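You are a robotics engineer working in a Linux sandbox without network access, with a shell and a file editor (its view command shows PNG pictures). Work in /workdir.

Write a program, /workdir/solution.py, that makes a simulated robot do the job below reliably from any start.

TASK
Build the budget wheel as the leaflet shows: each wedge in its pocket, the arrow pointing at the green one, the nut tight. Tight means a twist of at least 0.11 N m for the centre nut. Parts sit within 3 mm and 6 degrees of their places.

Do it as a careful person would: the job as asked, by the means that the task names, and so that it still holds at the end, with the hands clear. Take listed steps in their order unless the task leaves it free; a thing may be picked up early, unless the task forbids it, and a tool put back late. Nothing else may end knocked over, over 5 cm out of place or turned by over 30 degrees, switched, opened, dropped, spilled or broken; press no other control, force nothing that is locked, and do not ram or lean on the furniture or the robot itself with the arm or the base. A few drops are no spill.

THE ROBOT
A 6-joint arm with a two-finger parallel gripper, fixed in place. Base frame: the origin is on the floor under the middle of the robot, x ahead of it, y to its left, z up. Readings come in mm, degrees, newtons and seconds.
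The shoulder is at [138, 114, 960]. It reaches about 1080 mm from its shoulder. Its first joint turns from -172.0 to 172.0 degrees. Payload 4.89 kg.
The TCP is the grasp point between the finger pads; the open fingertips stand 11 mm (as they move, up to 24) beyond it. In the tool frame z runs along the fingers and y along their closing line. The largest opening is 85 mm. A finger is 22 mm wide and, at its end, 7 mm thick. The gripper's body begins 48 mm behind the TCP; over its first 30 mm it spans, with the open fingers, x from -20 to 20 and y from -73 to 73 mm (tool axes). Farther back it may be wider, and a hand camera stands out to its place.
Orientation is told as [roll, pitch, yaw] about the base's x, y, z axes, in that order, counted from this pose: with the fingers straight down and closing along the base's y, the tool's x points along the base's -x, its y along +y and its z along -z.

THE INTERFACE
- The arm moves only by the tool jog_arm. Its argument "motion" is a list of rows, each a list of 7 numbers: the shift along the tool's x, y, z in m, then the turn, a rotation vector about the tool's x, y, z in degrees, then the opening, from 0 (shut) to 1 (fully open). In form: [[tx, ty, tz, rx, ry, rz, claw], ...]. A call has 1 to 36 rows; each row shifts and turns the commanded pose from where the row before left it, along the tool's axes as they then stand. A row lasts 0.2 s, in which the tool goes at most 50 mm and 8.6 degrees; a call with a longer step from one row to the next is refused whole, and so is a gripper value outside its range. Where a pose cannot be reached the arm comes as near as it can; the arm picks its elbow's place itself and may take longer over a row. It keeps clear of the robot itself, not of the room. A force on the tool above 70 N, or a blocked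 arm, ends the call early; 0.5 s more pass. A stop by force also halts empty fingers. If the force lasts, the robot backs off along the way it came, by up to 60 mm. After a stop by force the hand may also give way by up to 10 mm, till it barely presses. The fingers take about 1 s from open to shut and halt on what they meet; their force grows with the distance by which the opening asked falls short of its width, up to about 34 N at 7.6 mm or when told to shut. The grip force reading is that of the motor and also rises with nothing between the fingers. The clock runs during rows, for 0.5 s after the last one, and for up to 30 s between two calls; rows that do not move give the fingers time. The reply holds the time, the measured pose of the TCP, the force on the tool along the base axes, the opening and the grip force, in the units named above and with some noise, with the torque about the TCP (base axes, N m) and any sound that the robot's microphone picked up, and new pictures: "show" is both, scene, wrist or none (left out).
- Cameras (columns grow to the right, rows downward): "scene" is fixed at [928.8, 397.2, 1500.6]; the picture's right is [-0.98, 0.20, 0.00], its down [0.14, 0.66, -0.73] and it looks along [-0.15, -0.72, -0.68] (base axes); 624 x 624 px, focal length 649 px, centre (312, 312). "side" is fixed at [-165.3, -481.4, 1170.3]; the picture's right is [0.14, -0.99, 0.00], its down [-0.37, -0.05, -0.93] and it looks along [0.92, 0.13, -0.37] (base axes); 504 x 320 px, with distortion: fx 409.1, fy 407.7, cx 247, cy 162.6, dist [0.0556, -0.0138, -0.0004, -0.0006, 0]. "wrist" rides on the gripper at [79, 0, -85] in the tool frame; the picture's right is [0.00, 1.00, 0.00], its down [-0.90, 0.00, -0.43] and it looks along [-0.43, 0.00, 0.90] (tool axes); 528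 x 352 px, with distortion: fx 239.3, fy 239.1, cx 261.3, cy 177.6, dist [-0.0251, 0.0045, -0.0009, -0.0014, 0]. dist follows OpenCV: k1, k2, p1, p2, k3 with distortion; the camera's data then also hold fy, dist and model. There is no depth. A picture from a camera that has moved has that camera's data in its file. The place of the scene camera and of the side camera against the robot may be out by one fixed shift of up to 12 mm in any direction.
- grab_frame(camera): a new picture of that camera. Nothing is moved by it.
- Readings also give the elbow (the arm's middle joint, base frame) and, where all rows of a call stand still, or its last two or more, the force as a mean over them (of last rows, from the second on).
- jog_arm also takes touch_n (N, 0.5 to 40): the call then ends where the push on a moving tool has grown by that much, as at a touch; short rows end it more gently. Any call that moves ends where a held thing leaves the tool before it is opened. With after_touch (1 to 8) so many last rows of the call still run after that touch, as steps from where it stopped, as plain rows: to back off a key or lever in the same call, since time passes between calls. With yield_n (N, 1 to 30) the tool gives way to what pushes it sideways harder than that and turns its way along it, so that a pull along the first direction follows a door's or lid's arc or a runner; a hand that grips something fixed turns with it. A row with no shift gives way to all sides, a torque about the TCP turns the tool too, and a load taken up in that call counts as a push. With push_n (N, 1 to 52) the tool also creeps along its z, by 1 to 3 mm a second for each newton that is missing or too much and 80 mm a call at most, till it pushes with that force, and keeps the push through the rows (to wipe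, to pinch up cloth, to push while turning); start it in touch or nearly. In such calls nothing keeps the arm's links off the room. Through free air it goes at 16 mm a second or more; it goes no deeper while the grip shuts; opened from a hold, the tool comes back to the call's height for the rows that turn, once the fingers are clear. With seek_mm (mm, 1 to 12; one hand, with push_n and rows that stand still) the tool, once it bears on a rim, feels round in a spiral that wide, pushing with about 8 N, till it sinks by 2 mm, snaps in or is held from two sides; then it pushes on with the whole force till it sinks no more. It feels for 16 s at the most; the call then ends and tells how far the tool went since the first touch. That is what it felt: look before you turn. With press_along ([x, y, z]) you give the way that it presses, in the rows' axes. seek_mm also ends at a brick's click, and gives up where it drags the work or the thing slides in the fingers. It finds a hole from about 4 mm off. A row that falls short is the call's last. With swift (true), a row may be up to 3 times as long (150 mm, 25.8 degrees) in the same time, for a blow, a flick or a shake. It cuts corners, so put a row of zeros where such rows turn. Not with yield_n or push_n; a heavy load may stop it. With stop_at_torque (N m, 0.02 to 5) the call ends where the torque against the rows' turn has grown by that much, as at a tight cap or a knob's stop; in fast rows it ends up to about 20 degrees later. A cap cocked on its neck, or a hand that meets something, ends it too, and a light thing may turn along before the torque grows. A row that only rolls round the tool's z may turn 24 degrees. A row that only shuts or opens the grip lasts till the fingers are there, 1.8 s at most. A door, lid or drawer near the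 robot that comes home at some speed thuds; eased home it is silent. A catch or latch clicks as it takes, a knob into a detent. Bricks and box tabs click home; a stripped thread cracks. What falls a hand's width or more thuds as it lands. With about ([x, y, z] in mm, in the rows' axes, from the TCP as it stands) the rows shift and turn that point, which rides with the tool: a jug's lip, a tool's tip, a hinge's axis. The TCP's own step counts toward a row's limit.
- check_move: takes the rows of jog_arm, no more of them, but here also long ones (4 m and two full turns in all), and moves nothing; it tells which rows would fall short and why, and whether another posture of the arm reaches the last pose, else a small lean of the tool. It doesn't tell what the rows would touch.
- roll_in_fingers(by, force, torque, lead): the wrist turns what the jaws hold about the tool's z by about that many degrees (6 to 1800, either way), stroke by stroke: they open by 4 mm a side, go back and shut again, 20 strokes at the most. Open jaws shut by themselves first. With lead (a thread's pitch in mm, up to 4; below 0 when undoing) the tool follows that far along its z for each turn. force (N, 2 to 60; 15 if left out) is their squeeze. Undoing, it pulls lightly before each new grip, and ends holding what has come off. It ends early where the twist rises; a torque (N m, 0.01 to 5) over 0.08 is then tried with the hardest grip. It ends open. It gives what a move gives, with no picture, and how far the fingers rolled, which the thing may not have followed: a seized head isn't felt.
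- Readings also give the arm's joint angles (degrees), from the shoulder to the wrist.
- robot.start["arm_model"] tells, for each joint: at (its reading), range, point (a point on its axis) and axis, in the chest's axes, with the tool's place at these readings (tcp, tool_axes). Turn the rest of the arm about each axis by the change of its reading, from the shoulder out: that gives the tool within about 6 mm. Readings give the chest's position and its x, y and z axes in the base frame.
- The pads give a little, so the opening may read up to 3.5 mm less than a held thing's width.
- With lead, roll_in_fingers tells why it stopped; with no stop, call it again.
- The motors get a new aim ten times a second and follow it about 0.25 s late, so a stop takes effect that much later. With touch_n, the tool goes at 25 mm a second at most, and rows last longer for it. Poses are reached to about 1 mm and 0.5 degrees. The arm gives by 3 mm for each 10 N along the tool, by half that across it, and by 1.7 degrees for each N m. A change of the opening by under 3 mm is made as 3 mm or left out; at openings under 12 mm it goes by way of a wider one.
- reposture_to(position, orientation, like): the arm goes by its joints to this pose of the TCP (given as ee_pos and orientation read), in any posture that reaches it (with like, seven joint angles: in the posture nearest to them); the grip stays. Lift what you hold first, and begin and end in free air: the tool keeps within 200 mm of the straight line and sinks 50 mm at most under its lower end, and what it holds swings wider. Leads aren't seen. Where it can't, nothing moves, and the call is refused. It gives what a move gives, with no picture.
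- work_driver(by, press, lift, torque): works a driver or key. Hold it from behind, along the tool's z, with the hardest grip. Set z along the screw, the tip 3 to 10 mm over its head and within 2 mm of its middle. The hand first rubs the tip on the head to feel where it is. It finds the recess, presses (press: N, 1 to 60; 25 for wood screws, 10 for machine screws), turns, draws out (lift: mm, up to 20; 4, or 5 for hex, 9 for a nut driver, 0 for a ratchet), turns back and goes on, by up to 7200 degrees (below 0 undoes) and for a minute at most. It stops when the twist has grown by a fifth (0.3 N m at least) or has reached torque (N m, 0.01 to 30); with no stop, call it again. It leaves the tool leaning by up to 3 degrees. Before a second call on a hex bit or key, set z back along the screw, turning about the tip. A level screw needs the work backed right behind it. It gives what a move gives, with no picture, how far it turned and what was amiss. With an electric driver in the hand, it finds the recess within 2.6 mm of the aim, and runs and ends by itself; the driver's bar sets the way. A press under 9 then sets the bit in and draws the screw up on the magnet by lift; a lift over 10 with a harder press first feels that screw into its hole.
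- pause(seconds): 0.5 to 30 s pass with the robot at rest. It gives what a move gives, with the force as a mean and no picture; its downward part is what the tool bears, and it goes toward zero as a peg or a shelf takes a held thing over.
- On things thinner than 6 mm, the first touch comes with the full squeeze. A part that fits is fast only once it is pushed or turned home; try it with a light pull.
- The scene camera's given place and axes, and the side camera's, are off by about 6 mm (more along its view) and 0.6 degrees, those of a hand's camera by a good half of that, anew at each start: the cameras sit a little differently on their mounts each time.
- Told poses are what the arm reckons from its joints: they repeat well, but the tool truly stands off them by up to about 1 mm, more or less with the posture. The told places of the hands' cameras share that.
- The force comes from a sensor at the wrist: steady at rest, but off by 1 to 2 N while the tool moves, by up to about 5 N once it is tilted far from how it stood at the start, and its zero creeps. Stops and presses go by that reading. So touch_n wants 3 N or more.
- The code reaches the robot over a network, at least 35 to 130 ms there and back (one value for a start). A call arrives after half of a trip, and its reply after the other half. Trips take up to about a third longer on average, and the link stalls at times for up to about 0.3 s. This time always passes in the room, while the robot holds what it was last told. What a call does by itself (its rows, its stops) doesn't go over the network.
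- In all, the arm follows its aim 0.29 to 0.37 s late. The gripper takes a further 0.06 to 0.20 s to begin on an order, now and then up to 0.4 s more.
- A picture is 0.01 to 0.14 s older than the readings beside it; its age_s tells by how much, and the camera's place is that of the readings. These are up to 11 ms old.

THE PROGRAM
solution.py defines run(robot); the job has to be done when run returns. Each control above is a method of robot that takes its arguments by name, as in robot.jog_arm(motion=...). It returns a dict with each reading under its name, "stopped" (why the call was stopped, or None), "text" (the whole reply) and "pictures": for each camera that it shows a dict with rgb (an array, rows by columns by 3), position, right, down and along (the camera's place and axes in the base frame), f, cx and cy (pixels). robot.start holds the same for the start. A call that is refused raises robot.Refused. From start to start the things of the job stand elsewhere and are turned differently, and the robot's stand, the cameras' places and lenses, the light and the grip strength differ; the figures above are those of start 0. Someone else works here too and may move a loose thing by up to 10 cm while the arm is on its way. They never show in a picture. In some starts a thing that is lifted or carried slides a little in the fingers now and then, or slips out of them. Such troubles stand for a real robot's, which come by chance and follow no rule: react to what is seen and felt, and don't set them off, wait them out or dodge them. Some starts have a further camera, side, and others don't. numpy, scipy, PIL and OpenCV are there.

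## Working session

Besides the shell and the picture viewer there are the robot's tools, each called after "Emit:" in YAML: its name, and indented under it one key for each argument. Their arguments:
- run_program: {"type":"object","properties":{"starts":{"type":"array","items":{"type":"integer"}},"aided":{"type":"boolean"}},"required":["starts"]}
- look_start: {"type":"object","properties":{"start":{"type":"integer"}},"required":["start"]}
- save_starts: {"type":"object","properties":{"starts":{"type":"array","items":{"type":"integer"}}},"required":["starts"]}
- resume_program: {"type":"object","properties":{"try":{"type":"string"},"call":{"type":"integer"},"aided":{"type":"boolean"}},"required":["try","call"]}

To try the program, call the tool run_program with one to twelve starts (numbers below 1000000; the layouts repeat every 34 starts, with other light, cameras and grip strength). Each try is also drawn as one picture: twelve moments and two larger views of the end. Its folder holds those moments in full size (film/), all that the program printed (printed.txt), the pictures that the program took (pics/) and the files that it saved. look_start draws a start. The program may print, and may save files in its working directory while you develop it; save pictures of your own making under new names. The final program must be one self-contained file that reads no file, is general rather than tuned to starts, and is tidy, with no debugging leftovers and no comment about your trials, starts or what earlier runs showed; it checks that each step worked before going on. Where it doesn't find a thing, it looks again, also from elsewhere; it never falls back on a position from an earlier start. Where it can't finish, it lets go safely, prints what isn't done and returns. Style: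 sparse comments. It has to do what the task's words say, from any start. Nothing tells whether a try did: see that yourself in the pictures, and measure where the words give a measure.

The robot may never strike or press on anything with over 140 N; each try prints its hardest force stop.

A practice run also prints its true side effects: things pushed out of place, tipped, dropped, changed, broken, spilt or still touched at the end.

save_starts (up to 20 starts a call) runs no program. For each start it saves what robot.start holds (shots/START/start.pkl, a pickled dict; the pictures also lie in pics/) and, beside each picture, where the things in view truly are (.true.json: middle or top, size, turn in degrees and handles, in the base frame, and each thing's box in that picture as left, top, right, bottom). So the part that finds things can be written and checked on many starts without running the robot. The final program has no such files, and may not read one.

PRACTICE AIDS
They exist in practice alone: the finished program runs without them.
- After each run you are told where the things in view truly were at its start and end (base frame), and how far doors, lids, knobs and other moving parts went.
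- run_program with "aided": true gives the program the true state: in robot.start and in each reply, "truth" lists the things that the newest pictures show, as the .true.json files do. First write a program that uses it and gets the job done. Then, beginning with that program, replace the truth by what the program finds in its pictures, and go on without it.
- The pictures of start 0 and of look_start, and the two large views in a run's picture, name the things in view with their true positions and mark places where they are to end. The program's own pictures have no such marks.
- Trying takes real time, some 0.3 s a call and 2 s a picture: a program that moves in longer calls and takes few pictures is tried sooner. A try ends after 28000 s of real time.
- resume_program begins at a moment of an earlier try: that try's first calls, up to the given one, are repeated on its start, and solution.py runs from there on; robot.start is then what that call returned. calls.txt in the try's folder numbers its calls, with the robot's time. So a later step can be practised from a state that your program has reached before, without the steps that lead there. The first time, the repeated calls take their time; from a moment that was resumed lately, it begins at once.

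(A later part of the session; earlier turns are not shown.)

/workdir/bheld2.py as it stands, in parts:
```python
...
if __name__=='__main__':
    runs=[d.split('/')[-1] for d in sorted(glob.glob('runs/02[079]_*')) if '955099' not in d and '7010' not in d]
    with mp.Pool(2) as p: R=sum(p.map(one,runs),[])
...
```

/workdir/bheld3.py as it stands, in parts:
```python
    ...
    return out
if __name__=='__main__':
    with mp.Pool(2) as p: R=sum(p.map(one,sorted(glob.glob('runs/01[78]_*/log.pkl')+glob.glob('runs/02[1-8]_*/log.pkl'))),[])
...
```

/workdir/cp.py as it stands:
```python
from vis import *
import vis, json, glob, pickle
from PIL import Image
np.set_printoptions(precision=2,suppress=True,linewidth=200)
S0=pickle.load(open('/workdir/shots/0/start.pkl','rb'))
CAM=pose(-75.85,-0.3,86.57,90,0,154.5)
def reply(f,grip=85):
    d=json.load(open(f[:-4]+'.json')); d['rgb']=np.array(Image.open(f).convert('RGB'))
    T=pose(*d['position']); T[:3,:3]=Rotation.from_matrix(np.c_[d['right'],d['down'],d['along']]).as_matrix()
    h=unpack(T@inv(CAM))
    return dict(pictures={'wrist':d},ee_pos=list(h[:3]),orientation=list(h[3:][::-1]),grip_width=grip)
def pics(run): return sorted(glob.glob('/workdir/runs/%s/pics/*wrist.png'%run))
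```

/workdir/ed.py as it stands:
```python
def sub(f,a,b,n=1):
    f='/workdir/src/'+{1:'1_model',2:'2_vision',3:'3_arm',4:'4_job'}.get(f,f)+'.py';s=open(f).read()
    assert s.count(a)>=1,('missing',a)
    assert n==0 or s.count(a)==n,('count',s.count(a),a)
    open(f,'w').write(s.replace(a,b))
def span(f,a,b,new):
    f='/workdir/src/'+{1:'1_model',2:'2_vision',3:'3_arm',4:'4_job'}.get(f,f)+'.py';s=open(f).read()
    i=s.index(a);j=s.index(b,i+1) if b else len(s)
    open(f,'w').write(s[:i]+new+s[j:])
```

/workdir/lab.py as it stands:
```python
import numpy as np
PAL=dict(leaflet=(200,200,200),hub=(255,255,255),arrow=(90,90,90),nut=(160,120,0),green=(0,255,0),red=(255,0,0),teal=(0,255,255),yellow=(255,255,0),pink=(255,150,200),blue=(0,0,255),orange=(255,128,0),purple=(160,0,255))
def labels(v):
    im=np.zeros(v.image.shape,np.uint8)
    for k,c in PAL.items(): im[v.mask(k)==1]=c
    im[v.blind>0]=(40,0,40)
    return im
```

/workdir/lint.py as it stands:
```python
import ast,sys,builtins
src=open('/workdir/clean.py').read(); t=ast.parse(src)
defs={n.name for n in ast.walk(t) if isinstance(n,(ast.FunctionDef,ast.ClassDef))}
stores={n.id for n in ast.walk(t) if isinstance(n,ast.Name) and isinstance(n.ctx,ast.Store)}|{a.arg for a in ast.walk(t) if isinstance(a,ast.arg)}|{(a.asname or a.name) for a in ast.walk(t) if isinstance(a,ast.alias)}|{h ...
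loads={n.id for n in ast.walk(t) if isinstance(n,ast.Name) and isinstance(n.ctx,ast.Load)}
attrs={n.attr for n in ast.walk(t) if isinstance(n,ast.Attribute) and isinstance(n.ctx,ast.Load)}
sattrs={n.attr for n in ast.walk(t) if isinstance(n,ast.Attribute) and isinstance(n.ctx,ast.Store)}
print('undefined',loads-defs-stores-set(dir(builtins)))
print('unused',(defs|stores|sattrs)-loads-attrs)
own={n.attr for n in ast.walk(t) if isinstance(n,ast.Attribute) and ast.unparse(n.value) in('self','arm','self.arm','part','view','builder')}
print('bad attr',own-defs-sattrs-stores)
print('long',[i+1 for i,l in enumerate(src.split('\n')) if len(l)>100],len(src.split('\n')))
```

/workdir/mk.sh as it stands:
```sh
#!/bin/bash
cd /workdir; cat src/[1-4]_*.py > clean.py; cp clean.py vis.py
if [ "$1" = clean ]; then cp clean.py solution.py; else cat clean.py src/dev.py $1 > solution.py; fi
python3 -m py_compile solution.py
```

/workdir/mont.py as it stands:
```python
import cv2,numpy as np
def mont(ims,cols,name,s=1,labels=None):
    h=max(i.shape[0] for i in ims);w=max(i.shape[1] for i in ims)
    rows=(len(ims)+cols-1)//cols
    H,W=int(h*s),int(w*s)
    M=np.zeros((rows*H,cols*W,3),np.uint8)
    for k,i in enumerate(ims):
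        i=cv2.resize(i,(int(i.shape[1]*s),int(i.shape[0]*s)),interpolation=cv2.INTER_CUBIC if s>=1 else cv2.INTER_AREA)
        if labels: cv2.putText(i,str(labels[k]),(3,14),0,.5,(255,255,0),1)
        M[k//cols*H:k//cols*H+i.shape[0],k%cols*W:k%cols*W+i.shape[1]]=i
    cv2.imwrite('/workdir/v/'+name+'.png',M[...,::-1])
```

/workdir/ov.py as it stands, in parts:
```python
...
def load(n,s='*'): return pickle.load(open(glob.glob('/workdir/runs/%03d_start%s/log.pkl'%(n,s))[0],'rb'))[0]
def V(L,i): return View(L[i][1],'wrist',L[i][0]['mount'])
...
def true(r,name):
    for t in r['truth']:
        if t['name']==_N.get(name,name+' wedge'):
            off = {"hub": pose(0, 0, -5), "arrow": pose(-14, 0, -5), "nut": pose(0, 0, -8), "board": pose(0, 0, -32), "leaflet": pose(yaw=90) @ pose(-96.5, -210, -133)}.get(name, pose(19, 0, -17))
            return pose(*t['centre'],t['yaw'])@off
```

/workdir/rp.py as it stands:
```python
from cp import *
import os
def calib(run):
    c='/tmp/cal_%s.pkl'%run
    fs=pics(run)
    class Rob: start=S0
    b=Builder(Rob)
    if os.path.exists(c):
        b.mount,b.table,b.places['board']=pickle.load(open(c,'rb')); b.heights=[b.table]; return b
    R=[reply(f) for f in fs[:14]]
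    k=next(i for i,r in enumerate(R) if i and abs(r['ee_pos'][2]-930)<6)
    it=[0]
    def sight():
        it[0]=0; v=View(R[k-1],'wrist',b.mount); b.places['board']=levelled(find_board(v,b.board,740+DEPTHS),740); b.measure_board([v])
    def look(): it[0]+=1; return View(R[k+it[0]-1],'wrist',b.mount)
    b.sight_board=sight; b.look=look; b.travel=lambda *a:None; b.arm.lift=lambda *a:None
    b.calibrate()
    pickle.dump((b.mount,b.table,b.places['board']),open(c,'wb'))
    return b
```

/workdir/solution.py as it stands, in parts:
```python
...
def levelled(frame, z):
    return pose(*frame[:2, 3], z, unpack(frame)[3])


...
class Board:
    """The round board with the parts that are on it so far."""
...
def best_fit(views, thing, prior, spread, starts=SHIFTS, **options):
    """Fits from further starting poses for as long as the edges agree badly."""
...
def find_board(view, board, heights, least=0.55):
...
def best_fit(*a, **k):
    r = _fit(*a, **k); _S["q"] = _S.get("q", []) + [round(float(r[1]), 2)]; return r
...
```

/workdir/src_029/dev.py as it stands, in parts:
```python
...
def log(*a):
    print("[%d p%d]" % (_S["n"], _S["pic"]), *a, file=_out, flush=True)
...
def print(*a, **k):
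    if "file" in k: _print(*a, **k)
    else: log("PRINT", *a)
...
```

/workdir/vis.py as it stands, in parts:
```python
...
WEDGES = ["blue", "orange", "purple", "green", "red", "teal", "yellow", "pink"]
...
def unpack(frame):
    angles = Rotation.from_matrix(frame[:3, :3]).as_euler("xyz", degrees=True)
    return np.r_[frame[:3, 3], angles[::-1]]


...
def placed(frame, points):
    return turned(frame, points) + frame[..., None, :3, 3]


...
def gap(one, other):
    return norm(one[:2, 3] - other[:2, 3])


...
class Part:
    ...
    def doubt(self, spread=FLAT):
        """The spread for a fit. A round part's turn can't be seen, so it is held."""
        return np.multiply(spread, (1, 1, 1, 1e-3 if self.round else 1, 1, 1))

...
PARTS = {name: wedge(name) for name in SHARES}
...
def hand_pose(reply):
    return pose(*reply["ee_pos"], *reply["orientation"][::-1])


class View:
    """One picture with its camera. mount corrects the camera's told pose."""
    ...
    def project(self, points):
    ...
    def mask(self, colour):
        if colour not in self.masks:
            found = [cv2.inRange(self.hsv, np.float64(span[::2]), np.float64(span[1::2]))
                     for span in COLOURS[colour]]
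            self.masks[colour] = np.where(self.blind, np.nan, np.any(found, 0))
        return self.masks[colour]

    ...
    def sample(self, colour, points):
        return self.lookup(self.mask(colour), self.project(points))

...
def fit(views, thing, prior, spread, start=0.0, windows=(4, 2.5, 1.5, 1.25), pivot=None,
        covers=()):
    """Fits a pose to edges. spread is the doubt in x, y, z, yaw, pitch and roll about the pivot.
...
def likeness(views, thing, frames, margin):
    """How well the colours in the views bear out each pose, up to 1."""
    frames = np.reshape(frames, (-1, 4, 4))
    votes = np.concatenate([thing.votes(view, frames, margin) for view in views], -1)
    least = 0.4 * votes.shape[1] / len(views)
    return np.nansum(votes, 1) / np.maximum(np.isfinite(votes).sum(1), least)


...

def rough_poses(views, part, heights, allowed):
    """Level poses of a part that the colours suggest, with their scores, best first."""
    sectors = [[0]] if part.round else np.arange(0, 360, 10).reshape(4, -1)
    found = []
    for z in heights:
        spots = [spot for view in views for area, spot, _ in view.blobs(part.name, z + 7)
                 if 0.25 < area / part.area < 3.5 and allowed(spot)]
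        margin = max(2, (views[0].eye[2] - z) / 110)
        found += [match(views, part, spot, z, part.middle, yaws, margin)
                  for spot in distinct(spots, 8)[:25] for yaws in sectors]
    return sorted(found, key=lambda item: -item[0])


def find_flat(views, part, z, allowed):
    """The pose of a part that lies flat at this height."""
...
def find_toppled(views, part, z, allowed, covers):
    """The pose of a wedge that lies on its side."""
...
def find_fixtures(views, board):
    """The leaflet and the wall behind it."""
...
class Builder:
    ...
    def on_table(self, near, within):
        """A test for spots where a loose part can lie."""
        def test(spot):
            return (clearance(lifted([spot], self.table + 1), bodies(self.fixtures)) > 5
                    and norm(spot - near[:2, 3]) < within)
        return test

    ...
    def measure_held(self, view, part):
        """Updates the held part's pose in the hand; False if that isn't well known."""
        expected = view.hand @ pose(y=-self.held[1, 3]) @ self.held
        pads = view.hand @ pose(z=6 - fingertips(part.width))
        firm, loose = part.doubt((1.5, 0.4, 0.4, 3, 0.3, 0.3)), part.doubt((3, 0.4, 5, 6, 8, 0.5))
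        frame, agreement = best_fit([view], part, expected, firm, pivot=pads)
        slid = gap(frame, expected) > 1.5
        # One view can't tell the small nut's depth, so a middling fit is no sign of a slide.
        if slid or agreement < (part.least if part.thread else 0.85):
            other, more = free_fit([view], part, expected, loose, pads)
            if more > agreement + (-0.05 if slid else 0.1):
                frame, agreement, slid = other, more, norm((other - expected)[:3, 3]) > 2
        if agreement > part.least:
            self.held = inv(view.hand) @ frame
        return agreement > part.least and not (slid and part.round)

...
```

```bash
cd /workdir && ./py - <<'EOF'
from ed import *
sub(4,'part.doubt((3, 0.4, 5, 6, 8, 0.5))','part.doubt((1, 0.4, 5, 6, 8, 0.5))')
EOF
./mk.sh clean; cat bsurvey.py; ./py - <<'EOF'
from rp import *
from mont import mont
run='030_start481726'
b=calib(run)
fs={int(f[-13:-10]):f for f in pics(run)}
part=PARTS['arrow']
for ns in ([n for n in fs if 20<n<33],[280,282,284,286,288]):
    views=[View(reply(fs[n]),'wrist',b.mount) for n in ns]; print(ns)
    b.fixtures=find_fixtures(views,b.places['board'])
    R=rough_poses(views,part,[b.table],b.on_table(b.places['board'],650))
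    for score,rough in R[:8]:
        frame, agreement = fit(views, part, rough, part.doubt())
        lk=np.array([likeness([view], part, frame, 3)[0] for view in views])
        print(unpack(frame)[:4],round(score,2),round(agreement,2),lk)
    f=find_flat(views,part,b.table,b.on_table(b.places['board'],650))
ims=[]
for v in views:
    im=v.image.astype(np.uint8).copy(); im[v.mask('arrow')==1]=(255,0,255)
    for u in v.project(placed(f,part.outline[::2,:3])): cv2.circle(im,tuple(np.int32(u)),0,(0,255,0),-1)
    ims.append(im)
mont(ims,3,'a')
v=views[0]; u=np.int32(v.project(np.array([472,-533,750.]))); print(v.hsv[u[1]-1:u[1]+2,u[0]-4:u[0]].reshape(-1,3),v.image[u[1],u[0]],v.wood)
EOF
```

```text
from bench import *
import time
class Back:
    @staticmethod
    def edges(v,f): return lone(edge([(211,-480),(211,-20)],0,8))
for name,L in runs(sys.argv[1].split(',')):
    ids=[i for i in range(len(L)) if L[i][0]['ctx']==['survey']][:5]; vs=[V(L,i) for i in ids]
    if not ids: continue
    b=builder(L,ids[0]); t0=time.time()
    b.fixtures=find_fixtures(vs,b.places['board']); lf=b.fixtures['leaflet']
    T=lambda n:[x for x in [true(L[i][1],n) for i in ids] if x is not None][-1]
    bk=b.fixtures['wall'];q=0
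    h=[placed(inv(lf),np.array([t['centre']]))[0,0].round() for st,r in L for t in r['truth'] if 'handle' in t['name']][:1]
    out=[]
    for n in ORDER:
        f=find_part(vs,PARTS[n],b.table,b.on_table(b.places['board'],650))
        if f is None: out.append(n+' MISSING'); continue
        e=unpack(inv(T(n))@f); sc=(likeness(vs,PARTS[n],f,2.2)+likeness(vs,PARTS[n],f,5.5))[0]/2
        if norm(e[:2])>6 or (abs(e[3])>6 and not PARTS[n].round) or sc<.75: out.append('%s %s %.2f'%(n,e[[0,1,3]],sc))
    print(name,unpack(inv(T('leaflet'))@lf)[[0,1,3]],'back',unpack(inv(lf)@bk)[[0,3]],round(q,2),*h,out,round(time.time()-t0))
[22, 24, 27, 29, 32]
[ 473.52 -974.09  739.98   22.21] 1.0 0.45 [0.   0.79 0.   0.   0.  ]
[ 492.74 -967.37  739.98 -158.17] 1.0 0.7 [0.   0.79 0.   0.   0.  ]
[ 421.83 -250.15  739.95 -122.22] 0.97 0.79 [0.93 0.   0.   0.   0.  ]
[ 395.2  -276.76  739.96   32.57] 0.96 0.85 [0.88 0.   0.   0.   0.  ]
[ 480.84 -522.19  739.38 -131.47] 0.81 0.78 [0.86 0.77 0.89 0.83 0.  ]
[ 490.13 -972.4   739.98 -179.59] 0.8 0.58 [0.   0.64 0.   0.   0.  ]
[ 473.14 -974.83  739.98   15.49] 0.68 0.7 [0.   0.64 0.   0.   0.  ]
[ 474.73 -530.36  739.45   51.96] 0.55 0.37 [0.46 0.46 0.4  0.49 0.  ]
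[280, 282, 284, 286, 288]
[ 477.04 -973.3   739.99   31.94] 1.0 0.41 [0.   0.93 0.   0.   0.  ]
[ 492.52 -966.5   739.98 -157.37] 1.0 0.74 [0.   0.79 0.   0.   0.  ]
[ 391.51 -280.7   739.96   32.61] 0.9 0.91 [0.81 0.   0.   0.   0.  ]
[ 415.86 -256.74  739.96 -128.59] 0.9 0.9 [1. 0. 0. 0. 0.]
[ 481.07 -521.92  739.41 -131.85] 0.81 0.76 [0.86 0.8  0.86 0.86 0.  ]
[ 490.09 -973.43  740.    177.92] 0.75 0.43 [0.  0.5 0.  0.  0. ]
[ 479.79 -971.42  739.97   -0.89] 0.64 0.36 [0.   0.64 0.   0.   0.  ]
[ 472.5  -528.77  739.92   33.68] 0.56 0.44 [0.54 0.43 0.46 0.57 0.  ]
[[ 4.11  0.07  0.25]
 [22.57  0.07  0.25]
 [21.07  0.05  0.25]
 [12.23  0.08  0.26]
 [15.73  0.06  0.24]
 [-2.33  0.05  0.24]
 [-7.61  0.06  0.26]
 [13.43  0.09  0.26]
 [41.04  0.07  0.24]
 [17.8   0.05  0.24]
 [16.16  0.06  0.26]
 [19.28  0.08  0.26]] [68.46 62.6  61.51] [0.7  0.56 0.44]
```

View /workdir/v/a.png

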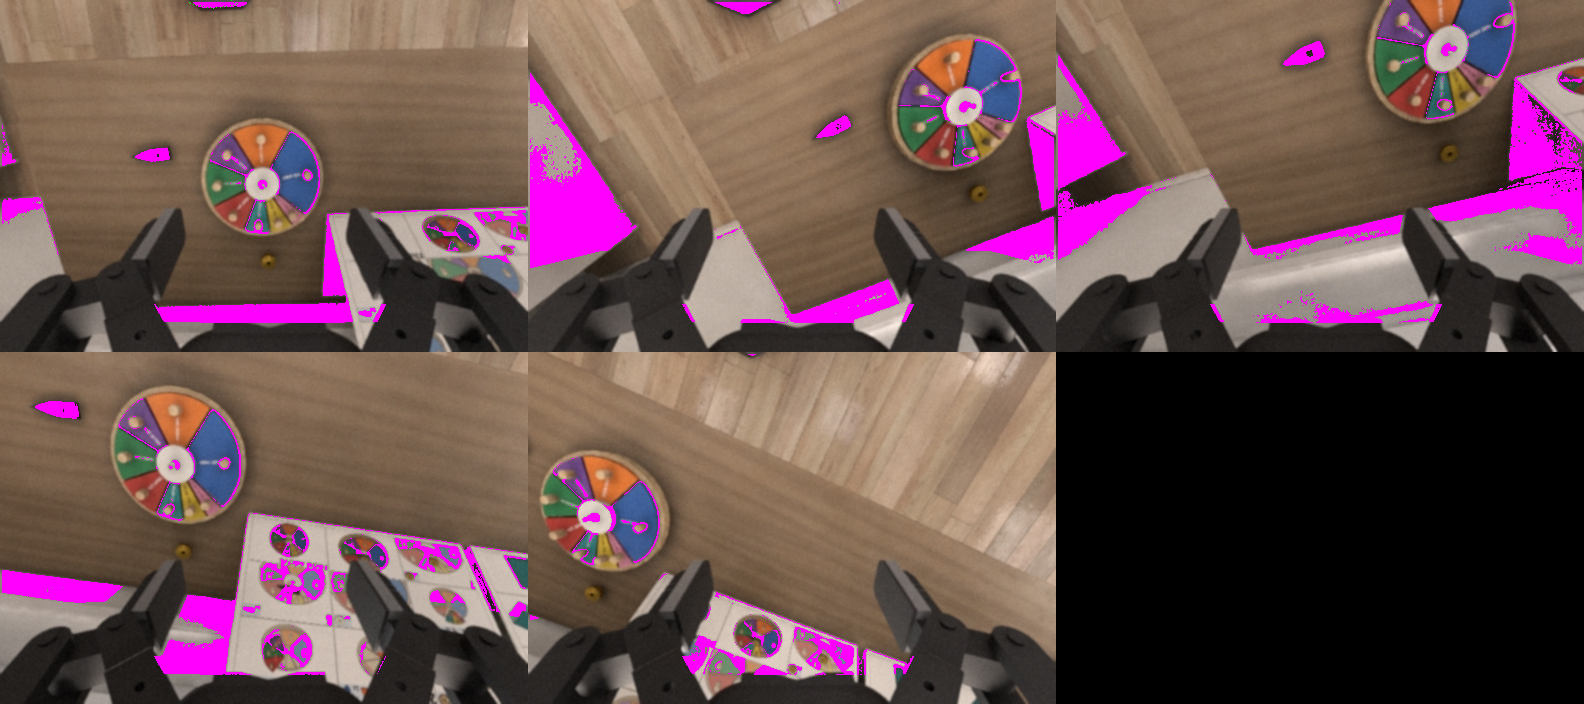

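```bash
cd /workdir && ./py - <<'EOF'
from ed import *
sub(2,'''def rough_poses(views, part, heights, allowed):''','''def in_sight(views, part, frame):
    """The largest share of a part's outline that any one view takes in."""
    outline = placed(frame, part.outline[:, :3])
    return max(np.isfinite(view.sample(part.name, outline)).mean() for view in views)


def rough_poses(views, part, heights, allowed):''')
sub(2,'''    return sorted(found, key=lambda item: -item[0])


def find_flat''','''    found = [(score * in_sight(views, part, frame), frame) for score, frame in found]
    return sorted(found, key=lambda item: -item[0])


def find_flat''')
EOF
./mk.sh clean; ls shots | tr '\n' ' '; ls shots/3 shots/3/pics; cat > bsurv2.py <<'EOF'
from rp import *
from ov import true
import multiprocessing as mp, sys
def one(run):
    try: b=calib(run)
    except Exception: return run+' nocal'
    R=[reply(f) for f in pics(run)[:24]]
    k=next(i for i,r in enumerate(R) if abs(r['ee_pos'][2]-1060)<5 and r['orientation'][1]>8)
    views=[View(r,'wrist',b.mount) for r in R[k:k+5]]
    T=[]
    for f in glob.glob('shots/%d/**/*.true.json'%(int(run.split('start')[1])%34),recursive=True):
        d=json.load(open(f)); T+=d if isinstance(d,list) else next(v for v in d.values() if isinstance(v,list))
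    b.fixtures=find_fixtures(views,b.places['board']); out=[]; low=9
    for n,part in PARTS.items():
        got=[]; bo=vis.best_of
        vis.best_of=lambda f,l:(got.extend(f),bo(f,l))[1]
        f=find_flat(views,part,b.table,b.on_table(b.places['board'],650)); vis.best_of=bo
        t=true({'truth':T},n)
        if f is None: out.append(n+' MISSING'); continue
        if t is not None and gap(t,f)>8: out.append('%s OFF %.0f'%(n,gap(t,f)))
        best=max(s for s,g in got); rival=max([s for s,g in got if gap(g,f)>90],default=0); low=min(low,best)
        if best-rival<.45: out.append('%s %.2f rival %.2f'%(n,best,rival))
    return '%s %.2f %s'%(run[9:],low,out or '')
if __name__=='__main__':
    runs=[d.split('/')[-1] for d in sorted(glob.glob('runs/02[079]_*')+glob.glob('runs/030_*')) if '955099' not in d and '7010' not in d]
    with mp.Pool(2) as p: print('; '.join(p.map(one,runs)))
EOF
time ./py bsurv2.py
```

```text
0 1 10 11 12 13 14 15 16 17 18 19 2 20 21 22 23 24 25 26 27 28 29 3 30 31 32 33 4 5 6 7 8 9 shots/3:
pics
start.pkl

shots/3/pics:
000_scene.json
000_scene.png
000_scene.true.json
000_side.json
000_side.png
000_side.true.json
000_wrist.json
000_wrist.png
000_wrist.true.jsonTraceback (most recent call last):
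  File "/workdir/bsurv2.py", line 26, in <module>
    with mp.Pool(2) as p: print('; '.join(p.map(one,runs)))
                                ~~~~~~~~~^^^^^^^^^^^^^^^^^
TypeError: sequence item 11: expected str instance, NoneType found

real	4m39.818s
user	8m32.078s
sys	0m6.841s
```

```bash
cd /workdir && sed -i "s/pics(run)\[:24\]/pics(run)[:40]/; s/and r\['orientation'\]\[1\]>8)/and r['orientation'][1]>8) if any(abs(r['ee_pos'][2]-1060)<5 and r['orientation'][1]>8 for r in R) else 7/; s/print('; '.join(p.map(one,runs)))/[print(l,end='; ',flush=True) for l in p.imap(one,runs)]/" bsurv2.py && time ./py bsurv2.py
```

```text
11236 1.62 ; 20417 1.75 ; 31562 1.59 ; 3400 1.60 ; 45879 1.63 ; 5104 1.71 ; 60331 1.44 ; 77148 1.55 ; 9023 1.61 ; 103979 1.55 ; 182156 1.69 ; 243166 1.50 ['teal MISSING']; 256620 1.56 ; 279794 1.52 ; 323603 1.60 ; 535893 1.63 ; 597611 1.42 ; 789919 1.58 ; 790465 1.75 ; 950865 1.65 ; 107942 1.65 ; 243166 1.64 ; 249333 1.64 ; 286759 1.67 ; 287482 1.62 ; 335366 1.68 ; 342049 1.65 ; 424309 1.64 ; 451419 1.65 ; 702775 1.64 ; 857194 1.44 ; 963896 1.70 ; 118903 1.69 ; 157083 1.66 ; 268450 1.68 ; 287482 1.60 ; 330168 1.60 ; 481726 1.46 ['arrow 1.53 rival 1.09']; 512844 1.35 ; 640271 1.61 ; 73519 1.67 ; 799116 1.67 ; 826594 1.58 ; 905337 1.66 ; 
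real	3m56.052s
user	7m43.281s
sys	0m4.277s
```

```bash
cd /workdir && cat > btop2.py <<'EOF'
from ov import *
import vis, multiprocessing as mp
def one(f):
    L=pickle.load(open(f,'rb'))[0]; out=[]; i=0
    while i<len(L)-2:
        c=L[i][0].get('ctx',[])
        if c and c[-1].startswith('study') and c[-1].split(':')[1] in WEDGES:
            name=c[-1].split(':')[1]; part=PARTS[name]; st=L[i][0]
            views=[V(L,j) for j in range(i,i+3)]; i+=2
            got=[]; bo=vis.best_of
            vis.best_of=lambda f,l:(got.extend(f),bo(f,l))[1]
            find_toppled(views,part,st['table'],lambda s:norm(s-st['places'][name][:2,3])<170,[]); vis.best_of=bo
            t=[t['tilt'] for t in L[i][1].get('truth',[]) if t['name']==name+' wedge']
            out.append('%s %s %s %.2f'%(f[5:-8],name,t,max([s for s,g in got],default=0)))
        i+=1
    return out
if __name__=='__main__':
    with mp.Pool(2) as p: print('; '.join(sum(p.map(one,sorted(glob.glob('runs/02[1-8]_*/log.pkl'))),[])))
EOF
./py btop2.py
```

```text
021_start60331 purple [0] 1.03; 021_start9023 orange [0] 0.58; 026_start1 yellow [90] 1.76; 026_start1 teal [90] 1.88; 026_start1 purple [0] 0.81; 026_start12 pink [90] 1.80; 026_start12 yellow [90] 1.78; 026_start12 teal [90] 1.79; 026_start12 purple [90] 1.70; 026_start12 purple [0] 0.99; 026_start6 pink [90] 1.77; 026_start6 yellow [90] 1.67
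```

```bash
cd /workdir && ./mk.sh clean && ./py lint.py
```

```text
undefined set()
unused {'__init__', '_', 'run'}
bad attr set()
long [] 1351
```

Emit:
run_program:
  starts: [481726,512844,60331,391208,664013,28457,913572,205889,748130,556021,139464,872945]

```text
start 481726: the program ran to its end; ended at 822 s after 324 calls; force stops 0; side effects: none; picture: runs/034_start481726/film.png
truly, at the start (base frame, mm): round budget board middle [645.0, -427.0, 772.0], turned -135.0 degrees; blue wedge middle [583.0, -703.0, 757.0], turned 144.0 degrees; orange wedge middle [762.0, -246.0, 757.0], turned -105.0 degrees; purple wedge middle [417.0, -452.0, 757.0], turned -68.0 degrees; green wedge middle [397.0, -647.0, 757.0], turned 116.0 degrees; red wedge middle [808.0, -113.0, 757.0], turned -179.0 degrees; teal wedge middle [547.0, -581.0, 757.0], turned 9.0 degrees; yellow wedge middle [605.0, -246.0, 757.0], turned -123.0 degrees; pink wedge middle [354.0, -530.0, 757.0], turned 40.0 degrees; hub disc middle [886.0, -215.0, 745.0], turned -125.0 degrees; pointer arrow middle [472.0, -533.0, 745.0], turned -132.0 degrees; centre nut middle [771.0, -543.0, 748.0], turned -142.0 degrees
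truly, at the end (base frame, mm): round budget board middle [645.0, -427.0, 772.0], turned -135.0 degrees; blue wedge middle [676.0, -380.0, 775.0], turned 56.0 degrees; orange wedge middle [605.0, -386.0, 775.0], turned 135.0 degrees; purple wedge middle [588.0, -428.0, 775.0], turned -178.0 degrees; green wedge middle [605.0, -466.0, 775.0], turned -134.0 degrees; red wedge middle [647.0, -483.0, 775.0], turned -88.0 degrees; teal wedge middle [679.0, -471.0, 775.0], turned -52.0 degrees; yellow wedge middle [696.0, -451.0, 775.0], turned -25.0 degrees; pink wedge middle [702.0, -430.0, 775.0], turned -4.0 degrees; hub disc middle [645.0, -427.0, 777.0], turned -152.0 degrees; pointer arrow middle [635.0, -436.0, 787.0], turned -135.0 degrees; centre nut middle [645.0, -427.0, 800.0], turned -151.0 degrees; wheel leaflet middle [1000.0, -314.0, 873.0], turned -135.0 degrees
truly, parts that move: third window handle turns from 0 (shut) to 90 (open) degrees: 0 at the start, 0 to 0 on the way, 0 at the end
The wheel is built and its nut is tight.

start 512844: the program ran to its end; ended at 863 s after 365 calls; force stops 0; side effects: none; picture: runs/034_start512844/film.png
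truly, at the start (base frame, mm): round budget board middle [577.0, -315.0, 772.0], turned -138.0 degrees; blue wedge middle [489.0, -679.0, 757.0], turned -154.0 degrees; orange wedge middle [766.0, -133.0, 757.0], turned -140.0 degrees; purple wedge middle [369.0, -368.0, 757.0], turned -169.0 degrees; green wedge middle [336.0, -518.0, 757.0], turned -168.0 degrees; red wedge middle [872.0, 99.0, 757.0], turned -140.0 degrees; teal wedge middle [584.0, -576.0, 757.0], turned -64.0 degrees; yellow wedge middle [672.0, -61.0, 757.0], turned 54.0 degrees; pink wedge middle [212.0, -460.0, 757.0], turned 17.0 degrees; hub disc middle [814.0, -43.0, 745.0], turned 137.0 degrees; pointer arrow middle [459.0, -450.0, 745.0], turned -159.0 degrees; centre nut middle [704.0, -467.0, 748.0], turned 110.0 degrees; wheel leaflet middle [943.0, -201.0, 873.0], turned -135.0 degrees
truly, at the end (base frame, mm): round budget board middle [613.0, -364.0, 772.0], turned -136.0 degrees; blue wedge middle [646.0, -317.0, 775.0], turned 55.0 degrees; orange wedge middle [574.0, -324.0, 775.0], turned 134.0 degrees; purple wedge middle [557.0, -365.0, 775.0], turned -179.0 degrees; green wedge middle [572.0, -403.0, 775.0], turned -135.0 degrees; red wedge middle [614.0, -421.0, 775.0], turned -89.0 degrees; teal wedge middle [647.0, -409.0, 775.0], turned -52.0 degrees; yellow wedge middle [663.0, -388.0, 775.0], turned -25.0 degrees; pink wedge middle [669.0, -368.0, 775.0], turned -4.0 degrees; hub disc middle [613.0, -364.0, 777.0], turned 103.0 degrees; pointer arrow middle [602.0, -374.0, 787.0], turned -135.0 degrees; centre nut middle [613.0, -364.0, 800.0], turned 114.0 degrees; wheel leaflet middle [943.0, -201.0, 873.0], turned -135.0 degrees; third window handle middle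 [909.0, -475.0, 1277.0], turned to 0.0 degrees (shut 0.0, open 90.0)
truly, parts that move: third window handle turns from 0 (shut) to 90 (open) degrees: 0 at the start, 0 to 0 on the way, 0 at the end
The wheel is built and its nut is tight.

start 60331: the program ran to its end; ended at 874 s after 351 calls; force stops 0; side effects: none; picture: runs/034_start60331/film.png
truly, at the start (base frame, mm): round budget board middle [672.0, -318.0, 772.0], turned -135.0 degrees; blue wedge middle [643.0, -599.0, 757.0], turned -141.0 degrees; orange wedge middle [768.0, -147.0, 757.0], turned 32.0 degrees; purple wedge middle [458.0, -359.0, 757.0], turned -145.0 degrees; green wedge middle [456.0, -564.0, 757.0], turned -160.0 degrees; red wedge middle [973.0, 21.0, 757.0], turned 120.0 degrees; teal wedge middle [571.0, -504.0, 757.0], turned -139.0 degrees; yellow wedge middle [812.0, 6.0, 757.0], turned -32.0 degrees; pink wedge middle [339.0, -471.0, 757.0], turned 19.0 degrees; hub disc middle [932.0, -100.0, 745.0], turned -120.0 degrees; pointer arrow middle [525.0, -431.0, 745.0], turned 156.0 degrees; centre nut middle [787.0, -413.0, 748.0], turned 118.0 degrees
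truly, at the end (base frame, mm): round budget board middle [671.0, -318.0, 772.0], turned -139.0 degrees; blue wedge middle [706.0, -273.0, 775.0], turned 52.0 degrees; orange wedge middle [634.0, -275.0, 775.0], turned 131.0 degrees; purple wedge middle [615.0, -315.0, 775.0], turned 178.0 degrees; green wedge middle [628.0, -355.0, 775.0], turned -139.0 degrees; red wedge middle [669.0, -374.0, 775.0], turned -92.0 degrees; teal wedge middle [702.0, -365.0, 775.0], turned -56.0 degrees; yellow wedge middle [720.0, -345.0, 775.0], turned -29.0 degrees; pink wedge middle [727.0, -325.0, 775.0], turned -7.0 degrees; hub disc middle [671.0, -318.0, 777.0], turned -143.0 degrees; pointer arrow middle [660.0, -327.0, 787.0], turned -138.0 degrees; centre nut middle [671.0, -318.0, 800.0], turned -116.0 degrees; wheel leaflet middle [1035.0, -208.0, 873.0], turned -135.0 degrees
truly, parts that move: third window handle turns from 0 (shut) to 90 (open) degrees: 0 at the start, 0 to 0 on the way, 0 at the end
nut: it slipped out of the fingers
The wheel is built and its nut is tight.

start 391208: the program ran to its end; ended at 787 s after 310 calls; force stops 0; side effects: none; picture: runs/034_start391208/film.png
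truly, at the start (base frame, mm): round budget board middle [662.0, -340.0, 772.0], turned 131.0 degrees; blue wedge middle [598.0, -664.0, 757.0], turned 133.0 degrees; orange wedge middle [853.0, -220.0, 757.0], turned 42.0 degrees; purple wedge middle [462.0, -403.0, 757.0], turned -124.0 degrees; green wedge middle [468.0, -614.0, 757.0], turned -131.0 degrees; red wedge middle [927.0, -103.0, 757.0], turned 7.0 degrees; teal wedge middle [594.0, -532.0, 757.0], turned -156.0 degrees; yellow wedge middle [740.0, -143.0, 757.0], turned 102.0 degrees; pink wedge middle [401.0, -480.0, 757.0], turned 161.0 degrees; hub disc middle [1054.0, -28.0, 745.0], turned -63.0 degrees; pointer arrow middle [514.0, -479.0, 745.0], turned -148.0 degrees; centre nut middle [711.0, -500.0, 748.0], turned 118.0 degrees
truly, at the end (base frame, mm): round budget board middle [662.0, -340.0, 772.0], turned 131.0 degrees; blue wedge middle [707.0, -375.0, 775.0], turned -38.0 degrees; orange wedge middle [705.0, -303.0, 775.0], turned 41.0 degrees; purple wedge middle [665.0, -283.0, 775.0], turned 87.0 degrees; green wedge middle [626.0, -297.0, 775.0], turned 131.0 degrees; red wedge middle [606.0, -337.0, 775.0], turned 177.0 degrees; teal wedge middle [615.0, -371.0, 775.0], turned -147.0 degrees; yellow wedge middle [635.0, -389.0, 775.0], turned -120.0 degrees; pink wedge middle [654.0, -396.0, 775.0], turned -98.0 degrees; hub disc middle [663.0, -340.0, 777.0], turned -93.0 degrees; pointer arrow middle [653.0, -329.0, 787.0], turned 131.0 degrees; centre nut middle [662.0, -340.0, 800.0], turned 118.0 degrees; wheel leaflet middle [1062.0, -243.0, 873.0], turned -135.0 degrees
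truly, parts that move: third window handle turns from 0 (shut) to 90 (open) degrees: 0 at the start, 0 to 0 on the way, 0 at the end
The wheel is built and its nut is tight.

start 664013: the program ran to its end; ended at 809 s after 333 calls; force stops 0; side effects: none; picture: runs/034_start664013/film.png
truly, at the start (base frame, mm): round budget board middle [715.0, -371.0, 772.0], turned -133.0 degrees; blue wedge middle [605.0, -702.0, 757.0], turned -146.0 degrees; orange wedge middle [835.0, -221.0, 757.0], turned 154.0 degrees; purple wedge middle [482.0, -392.0, 757.0], turned -143.0 degrees; green wedge middle [425.0, -535.0, 757.0], turned 48.0 degrees; red wedge middle [850.0, -52.0, 757.0], turned -132.0 degrees; teal wedge middle [654.0, -585.0, 757.0], turned 165.0 degrees; yellow wedge middle [751.0, -119.0, 757.0], turned -26.0 degrees; pink wedge middle [321.0, -494.0, 757.0], turned -125.0 degrees; hub disc middle [999.0, -66.0, 745.0], turned 175.0 degrees; pointer arrow middle [552.0, -485.0, 745.0], turned -163.0 degrees; centre nut middle [790.0, -501.0, 748.0], turned 53.0 degrees
truly, at the end (base frame, mm): round budget board middle [715.0, -370.0, 772.0], turned -133.0 degrees; blue wedge middle [745.0, -322.0, 775.0], turned 58.0 degrees; orange wedge middle [674.0, -332.0, 775.0], turned 137.0 degrees; purple wedge middle [658.0, -373.0, 775.0], turned -176.0 degrees; green wedge middle [676.0, -412.0, 775.0], turned -133.0 degrees; red wedge middle [718.0, -426.0, 775.0], turned -86.0 degrees; teal wedge middle [750.0, -413.0, 775.0], turned -50.0 degrees; yellow wedge middle [766.0, -392.0, 775.0], turned -23.0 degrees; pink wedge middle [771.0, -372.0, 775.0], turned -1.0 degrees; hub disc middle [715.0, -370.0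, 777.0], turned 145.0 degrees; pointer arrow middle [705.0, -380.0, 787.0], turned -133.0 degrees; centre nut middle [715.0, -370.0, 800.0], turned 94.0 degrees; wheel leaflet middle [1070.0, -243.0, 873.0], turned -135.0 degrees
truly, parts that move: third window handle turns from 0 (shut) to 90 (open) degrees: 0 at the start, 0 to 0 on the way, 0 at the end
The wheel is built and its nut is tight.

start 28457: the program ran to its end; ended at 856 s after 352 calls; force stops 0; side effects: none; picture: runs/034_start28457/film.png
truly, at the start (base frame, mm): round budget board middle [671.0, -358.0, 772.0], turned -41.0 degrees; blue wedge middle [568.0, -717.0, 757.0], turned -11.0 degrees; orange wedge middle [888.0, -152.0, 757.0], turned 153.0 degrees; purple wedge middle [422.0, -484.0, 757.0], turned 142.0 degrees; green wedge middle [456.0, -603.0, 757.0], turned 60.0 degrees; red wedge middle [856.0, -12.0, 757.0], turned 1.0 degrees; teal wedge middle [737.0, -593.0, 757.0], turned 37.0 degrees; yellow wedge middle [710.0, -121.0, 757.0], turned -83.0 degrees; pink wedge middle [353.0, -527.0, 757.0], turned 158.0 degrees; hub disc middle [1026.0, -55.0, 745.0], turned -172.0 degrees; pointer arrow middle [603.0, -521.0, 745.0], turned -173.0 degrees; centre nut middle [824.0, -506.0, 748.0], turned -45.0 degrees
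truly, at the end (base frame, mm): round budget board middle [671.0, -358.0, 772.0], turned -41.0 degrees; blue wedge middle [623.0, -329.0, 775.0], turned 150.0 degrees; orange wedge middle [635.0, -401.0, 775.0], turned -131.0 degrees; purple wedge middle [677.0, -414.0, 775.0], turned -84.0 degrees; green wedge middle [714.0, -395.0, 775.0], turned -41.0 degrees; red wedge middle [727.0, -351.0, 775.0], turned 6.0 degrees; teal wedge middle [713.0, -321.0, 775.0], turned 42.0 degrees; yellow wedge middle [691.0, -305.0, 775.0], turned 69.0 degrees; pink wedge middle [670.0, -302.0, 775.0], turned 91.0 degrees; hub disc middle [671.0, -358.0, 777.0], turned 155.0 degrees; pointer arrow middle [681.0, -367.0, 787.0], turned -40.0 degrees; centre nut middle [671.0, -358.0, 800.0], turned -57.0 degrees; wheel leaflet middle [1057.0, -262.0, 873.0], turned -134.0 degrees
truly, parts that move: third window handle turns from 0 (shut) to 90 (open) degrees: 0 at the start, 0 to 0 on the way, 0 at the end
The wheel is built and its nut is tight.

start 913572: the program ran to its end; ended at 814 s after 359 calls; force stops 0; side effects: none; picture: runs/034_start913572/film.png
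truly, at the start (base frame, mm): round budget board middle [672.0, -391.0, 772.0], turned -137.0 degrees; blue wedge middle [533.0, -767.0, 757.0], turned 57.0 degrees; orange wedge middle [814.0, -231.0, 757.0], turned 91.0 degrees; purple wedge middle [500.0, -294.0, 757.0], turned 28.0 degrees; green wedge middle [428.0, -554.0, 757.0], turned -33.0 degrees; red wedge middle [799.0, -23.0, 757.0], turned -3.0 degrees; teal wedge middle [585.0, -583.0, 757.0], turned 72.0 degrees; yellow wedge middle [697.0, -159.0, 757.0], turned 52.0 degrees; pink wedge middle [356.0, -652.0, 757.0], turned 114.0 degrees; hub disc middle [942.0, -60.0, 745.0], turned 7.0 degrees; pointer arrow middle [511.0, -469.0, 745.0], turned -144.0 degrees; centre nut middle [676.0, -595.0, 748.0], turned 145.0 degrees
truly, at the end (base frame, mm): round budget board middle [673.0, -390.0, 772.0], turned -137.0 degrees; blue wedge middle [706.0, -345.0, 775.0], turned 54.0 degrees; orange wedge middle [634.0, -350.0, 775.0], turned 133.0 degrees; purple wedge middle [617.0, -390.0, 775.0], turned -180.0 degrees; green wedge middle [632.0, -428.0, 775.0], turned -137.0 degrees; red wedge middle [673.0, -447.0, 775.0], turned -90.0 degrees; teal wedge middle [706.0, -436.0, 775.0], turned -54.0 degrees; yellow wedge middle [723.0, -416.0, 775.0], turned -27.0 degrees; pink wedge middle [729.0, -395.0, 775.0], turned -5.0 degrees; hub disc middle [672.0, -390.0, 777.0], turned -27.0 degrees; pointer arrow middle [663.0, -400.0, 787.0], turned -137.0 degrees; centre nut middle [673.0, -390.0, 800.0], turned 143.0 degrees; wheel leaflet middle [1035.0, -278.0, 873.0], turned -135.0 degrees
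truly, parts that move: third window handle turns from 0 (shut) to 90 (open) degrees: 0 at the start, 0 to 0 on the way, 0 at the end
teal: it slipped out of the fingers
The wheel is built and its nut is tight.

start 205889: the program ran to its end; ended at 839 s after 341 calls; force stops 0; side effects: none; picture: runs/034_start205889/film.png
truly, at the start (base frame, mm): round budget board middle [604.0, -319.0, 772.0], turned -139.0 degrees; blue wedge middle [518.0, -693.0, 757.0], turned -150.0 degrees; orange wedge middle [764.0, -168.0, 757.0], turned 61.0 degrees; purple wedge middle [430.0, -409.0, 757.0], turned -48.0 degrees; green wedge middle [375.0, -536.0, 757.0], turned -76.0 degrees; red wedge middle [847.0, -21.0, 757.0], turned 60.0 degrees; teal wedge middle [569.0, -535.0, 757.0], turned 112.0 degrees; yellow wedge middle [688.0, -81.0, 757.0], turned -106.0 degrees; pink wedge middle [273.0, -478.0, 757.0], turned -113.0 degrees; hub disc middle [958.0, -68.0, 745.0], turned -73.0 degrees; pointer arrow middle [506.0, -463.0, 745.0], turned -141.0 degrees; centre nut middle [665.0, -473.0, 748.0], turned -6.0 degrees
truly, at the end (base frame, mm): round budget board middle [604.0, -319.0, 772.0], turned -139.0 degrees; blue wedge middle [639.0, -275.0, 775.0], turned 52.0 degrees; orange wedge middle [567.0, -277.0, 775.0], turned 131.0 degrees; purple wedge middle [548.0, -317.0, 775.0], turned 178.0 degrees; green wedge middle [562.0, -356.0, 775.0], turned -138.0 degrees; red wedge middle [603.0, -375.0, 775.0], turned -92.0 degrees; teal wedge middle [636.0, -365.0, 775.0], turned -56.0 degrees; yellow wedge middle [654.0, -346.0, 775.0], turned -29.0 degrees; pink wedge middle [661.0, -326.0, 775.0], turned -7.0 degrees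; hub disc middle [604.0, -319.0, 777.0], turned -126.0 degrees; pointer arrow middle [594.0, -328.0, 787.0], turned -138.0 degrees; centre nut middle [604.0, -319.0, 800.0], turned -7.0 degrees; wheel leaflet middle [996.0, -246.0, 873.0], turned -135.0 degrees
blue: it slipped out of the fingers
teal: it slipped out of the fingers
hub: it slipped out of the fingers
The wheel is built and its nut is tight.

start 748130: the program ran to its end; ended at 909 s after 402 calls; force stops 0; side effects: none; picture: runs/034_start748130/film.png
truly, at the start (base frame, mm): round budget board middle [678.0, -259.0, 772.0], turned 135.0 degrees; blue wedge middle [599.0, -639.0, 757.0], turned -1.0 degrees; orange wedge middle [846.0, -134.0, 757.0], turned 37.0 degrees; purple wedge middle [469.0, -347.0, 757.0], turned 105.0 degrees; green wedge middle [499.0, -484.0, 757.0], turned -138.0 degrees; red wedge middle [887.0, 54.0, 757.0], turned 92.0 degrees; teal wedge middle [627.0, -469.0, 757.0], turned -123.0 degrees; yellow wedge middle [752.0, -46.0, 757.0], turned 55.0 degrees; pink wedge middle [387.0, -436.0, 757.0], turned -93.0 degrees; hub disc middle [984.0, -33.0, 745.0], turned 73.0 degrees; pointer arrow middle [558.0, -420.0, 745.0], turned 157.0 degrees; centre nut middle [715.0, -524.0, 748.0], turned -76.0 degrees
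truly, at the end (base frame, mm): round budget board middle [678.0, -259.0, 772.0], turned 135.0 degrees; blue wedge middle [724.0, -291.0, 775.0], turned -35.0 degrees; orange wedge middle [718.0, -219.0, 775.0], turned 44.0 degrees; purple wedge middle [677.0, -202.0, 775.0], turned 91.0 degrees; green wedge middle [638.0, -218.0, 775.0], turned 134.0 degrees; red wedge middle [622.0, -260.0, 775.0], turned -179.0 degrees; teal wedge middle [632.0, -292.0, 775.0], turned -143.0 degrees; yellow wedge middle [653.0, -309.0, 775.0], turned -116.0 degrees; pink wedge middle [674.0, -315.0, 775.0], turned -94.0 degrees; hub disc middle [677.0, -258.0, 777.0], turned 48.0 degrees; pointer arrow middle [668.0, -249.0, 787.0], turned 134.0 degrees; centre nut middle [678.0, -259.0, 800.0], turned -51.0 degrees; wheel leaflet middle [1070.0, -172.0, 873.0], turned -135.0 degrees
truly, parts that move: third window handle turns from 0 (shut) to 90 (open) degrees: 0 at the start, 0 to 0 on the way, 0 at the end
blue: it slipped out of the fingers
nut: it slipped out of the fingers
The wheel is built and its nut is tight.

start 556021: the program ran to its end; ended at 726 s after 302 calls; force stops 0; side effects: none; picture: runs/034_start556021/film.png
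truly, at the start (base frame, mm): round budget board middle [604.0, -320.0, 772.0], turned -139.0 degrees; blue wedge middle [518.0, -693.0, 757.0], turned -150.0 degrees; orange wedge middle [764.0, -169.0, 757.0], turned 61.0 degrees; purple wedge middle [430.0, -409.0, 757.0], turned -49.0 degrees; green wedge middle [374.0, -536.0, 757.0], turned -76.0 degrees; red wedge middle [847.0, -22.0, 757.0], turned 60.0 degrees; teal wedge middle [569.0, -535.0, 757.0], turned 112.0 degrees; yellow wedge middle [688.0, -81.0, 757.0], turned -106.0 degrees; pink wedge middle [273.0, -478.0, 757.0], turned -113.0 degrees; hub disc middle [958.0, -68.0, 745.0], turned -73.0 degrees; pointer arrow middle [506.0, -464.0, 745.0], turned -141.0 degrees; centre nut middle [665.0, -473.0, 748.0], turned -6.0 degrees
truly, at the end (base frame, mm): round budget board middle [604.0, -318.0, 772.0], turned -139.0 degrees; blue wedge middle [639.0, -274.0, 775.0], turned 53.0 degrees; orange wedge middle [567.0, -276.0, 775.0], turned 131.0 degrees; purple wedge middle [548.0, -317.0, 775.0], turned 178.0 degrees; green wedge middle [562.0, -355.0, 775.0], turned -138.0 degrees; red wedge middle [602.0, -374.0, 775.0], turned -91.0 degrees; teal wedge middle [636.0, -365.0, 775.0], turned -56.0 degrees; yellow wedge middle [654.0, -346.0, 775.0], turned -29.0 degrees; pink wedge middle [660.0, -325.0, 775.0], turned -7.0 degrees; hub disc middle [604.0, -318.0, 777.0], turned -106.0 degrees; pointer arrow middle [594.0, -327.0, 787.0], turned -138.0 degrees; centre nut middle [604.0, -318.0, 800.0], turned -6.0 degrees; wheel leaflet middle [996.0, -247.0, 873.0], turned -135.0 degrees
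truly, parts that move: third window handle turns from 0 (shut) to 90 (open) degrees: 0 at the start, 0 to 0 on the way, 0 at the end
The wheel is built and its nut is tight.

start 139464: the program ran to its end; ended at 769 s after 318 calls; force stops 0; side effects: none; picture: runs/034_start139464/film.png
truly, at the start (base frame, mm): round budget board middle [505.0, -401.0, 772.0], turned -138.0 degrees; blue wedge middle [465.0, -722.0, 757.0], turned 107.0 degrees; orange wedge middle [683.0, -257.0, 757.0], turned 45.0 degrees; purple wedge middle [294.0, -431.0, 757.0], turned 167.0 degrees; green wedge middle [307.0, -619.0, 757.0], turned -80.0 degrees; red wedge middle [696.0, -108.0, 757.0], turned 22.0 degrees; teal wedge middle [432.0, -568.0, 757.0], turned -146.0 degrees; yellow wedge middle [565.0, -191.0, 757.0], turned -4.0 degrees; pink wedge middle [234.0, -517.0, 757.0], turned 86.0 degrees; hub disc middle [777.0, -34.0, 745.0], turned -35.0 degrees; pointer arrow middle [364.0, -516.0, 745.0], turned 72.0 degrees; centre nut middle [610.0, -556.0, 748.0], turned -20.0 degrees
truly, at the end (base frame, mm): round budget board middle [505.0, -400.0, 772.0], turned -138.0 degrees; blue wedge middle [540.0, -355.0, 775.0], turned 53.0 degrees; orange wedge middle [468.0, -358.0, 775.0], turned 132.0 degrees; purple wedge middle [449.0, -398.0, 775.0], turned 179.0 degrees; green wedge middle [463.0, -437.0, 775.0], turned -138.0 degrees; red wedge middle [504.0, -456.0, 775.0], turned -91.0 degrees; teal wedge middle [537.0, -446.0, 775.0], turned -55.0 degrees; yellow wedge middle [555.0, -426.0, 775.0], turned -28.0 degrees; pink wedge middle [561.0, -406.0, 775.0], turned -7.0 degrees; hub disc middle [506.0, -400.0, 777.0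], turned -79.0 degrees; pointer arrow middle [495.0, -409.0, 787.0], turned -137.0 degrees; centre nut middle [505.0, -400.0, 800.0], turned -22.0 degrees; wheel leaflet middle [894.0, -276.0, 873.0], turned -136.0 degrees
truly, parts that move: third window handle turns from 0 (shut) to 90 (open) degrees: 0 at the start, 0 to 0 on the way, 0 at the end
nut: it slipped out of the fingers
The wheel is built and its nut is tight.

start 872945: the program ran to its end; ended at 792 s after 324 calls; force stops 0; side effects: none; picture: runs/034_start872945/film.png
truly, at the start (base frame, mm): round budget board middle [667.0, -257.0, 772.0], turned -137.0 degrees; blue wedge middle [562.0, -598.0, 757.0], turned 63.0 degrees; orange wedge middle [783.0, -98.0, 757.0], turned -106.0 degrees; purple wedge middle [429.0, -294.0, 757.0], turned 40.0 degrees; green wedge middle [463.0, -487.0, 757.0], turned -28.0 degrees; red wedge middle [875.0, 110.0, 757.0], turned -79.0 degrees; teal wedge middle [625.0, -467.0, 757.0], turned 149.0 degrees; yellow wedge middle [723.0, -19.0, 757.0], turned -142.0 degrees; pink wedge middle [335.0, -398.0, 757.0], turned 161.0 degrees; hub disc middle [916.0, -26.0, 745.0], turned 67.0 degrees; pointer arrow middle [524.0, -382.0, 745.0], turned -146.0 degrees; centre nut middle [802.0, -355.0, 748.0], turned -60.0 degrees
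truly, at the end (base frame, mm): round budget board middle [667.0, -257.0, 772.0], turned -137.0 degrees; blue wedge middle [700.0, -211.0, 775.0], turned 54.0 degrees; orange wedge middle [628.0, -215.0, 775.0], turned 134.0 degrees; purple wedge middle [610.0, -257.0, 775.0], turned -180.0 degrees; green wedge middle [627.0, -295.0, 775.0], turned -137.0 degrees; red wedge middle [667.0, -313.0, 775.0], turned -90.0 degrees; teal wedge middle [700.0, -302.0, 775.0], turned -54.0 degrees; yellow wedge middle [718.0, -282.0, 775.0], turned -27.0 degrees; pink wedge middle [723.0, -262.0, 775.0], turned -5.0 degrees; hub disc middle [667.0, -257.0, 777.0], turned 42.0 degrees; pointer arrow middle [657.0, -266.0, 787.0], turned -136.0 degrees; centre nut middle [667.0, -257.0, 800.0], turned -56.0 degrees; wheel leaflet middle [1035.0, -137.0, 873.0], turned -135.0 degrees
truly, parts that move: third window handle turns from 0 (shut) to 90 (open) degrees: 0 at the start, 0 to 0 on the way, 0 at the end
yellow: it slipped out of the fingers
The wheel is built and its nut is tight.
```

```bash
cd /workdir && cp solution.py good_034.py && rm -rf src_034 && cp -r src src_034 && ./py - <<'EOF'
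from rp import *
from mont import mont
ims=[];lab=[]
for run in ('034_start512844','034_start60331'):
    b=calib(run); fs=pics(run)[12:]; last=None; B=b.places['board']
    full=Board(); full.parts={n:PARTS[n].seat for n in WEDGES}
    for f in fs:
        r=reply(f); v=View(r,'wrist',b.mount)
        if gap(v.hand,B)>130: continue
        g,a=max([best_fit([v],bd,B,(3,3,.6,2,.08,.08),[(0,0,0,y,0,0) for y in (0,-3)]) for bd in (b.board,full)],key=lambda x:x[1])
        if a<.5:
            g=find_board(v,b.board,b.heights)
            if g is None: continue
        d=unpack(inv(B)@g)
        if norm(d[:2])>4 or abs(d[3])>1.5:
            print(run,last[-13:-10],np.round(reply(last)['ee_pos']),'->',f[-13:-10],np.round(r['ee_pos']),d[:4],round(a,2))
            i=fs.index(f); sel=fs[i-2:i+1]
            ims+=[np.array(Image.open(x).convert('RGB')) for x in sel]; lab+=[x[-13:-10] for x in sel]
        B=levelled(g,b.table); last=f
mont(ims[:9],3,'a',1,lab)
EOF
```

```text
Traceback (most recent call last):
  File "<stdin>", line 5, in <module>
  File "/workdir/rp.py", line 17, in calib
    b.calibrate()
    ~~~~~~~~~~~^^
  File "/workdir/vis.py", line 924, in calibrate
    raise Trouble("the hand camera could not be calibrated")
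vis.Trouble: the hand camera could not be calibrated
```

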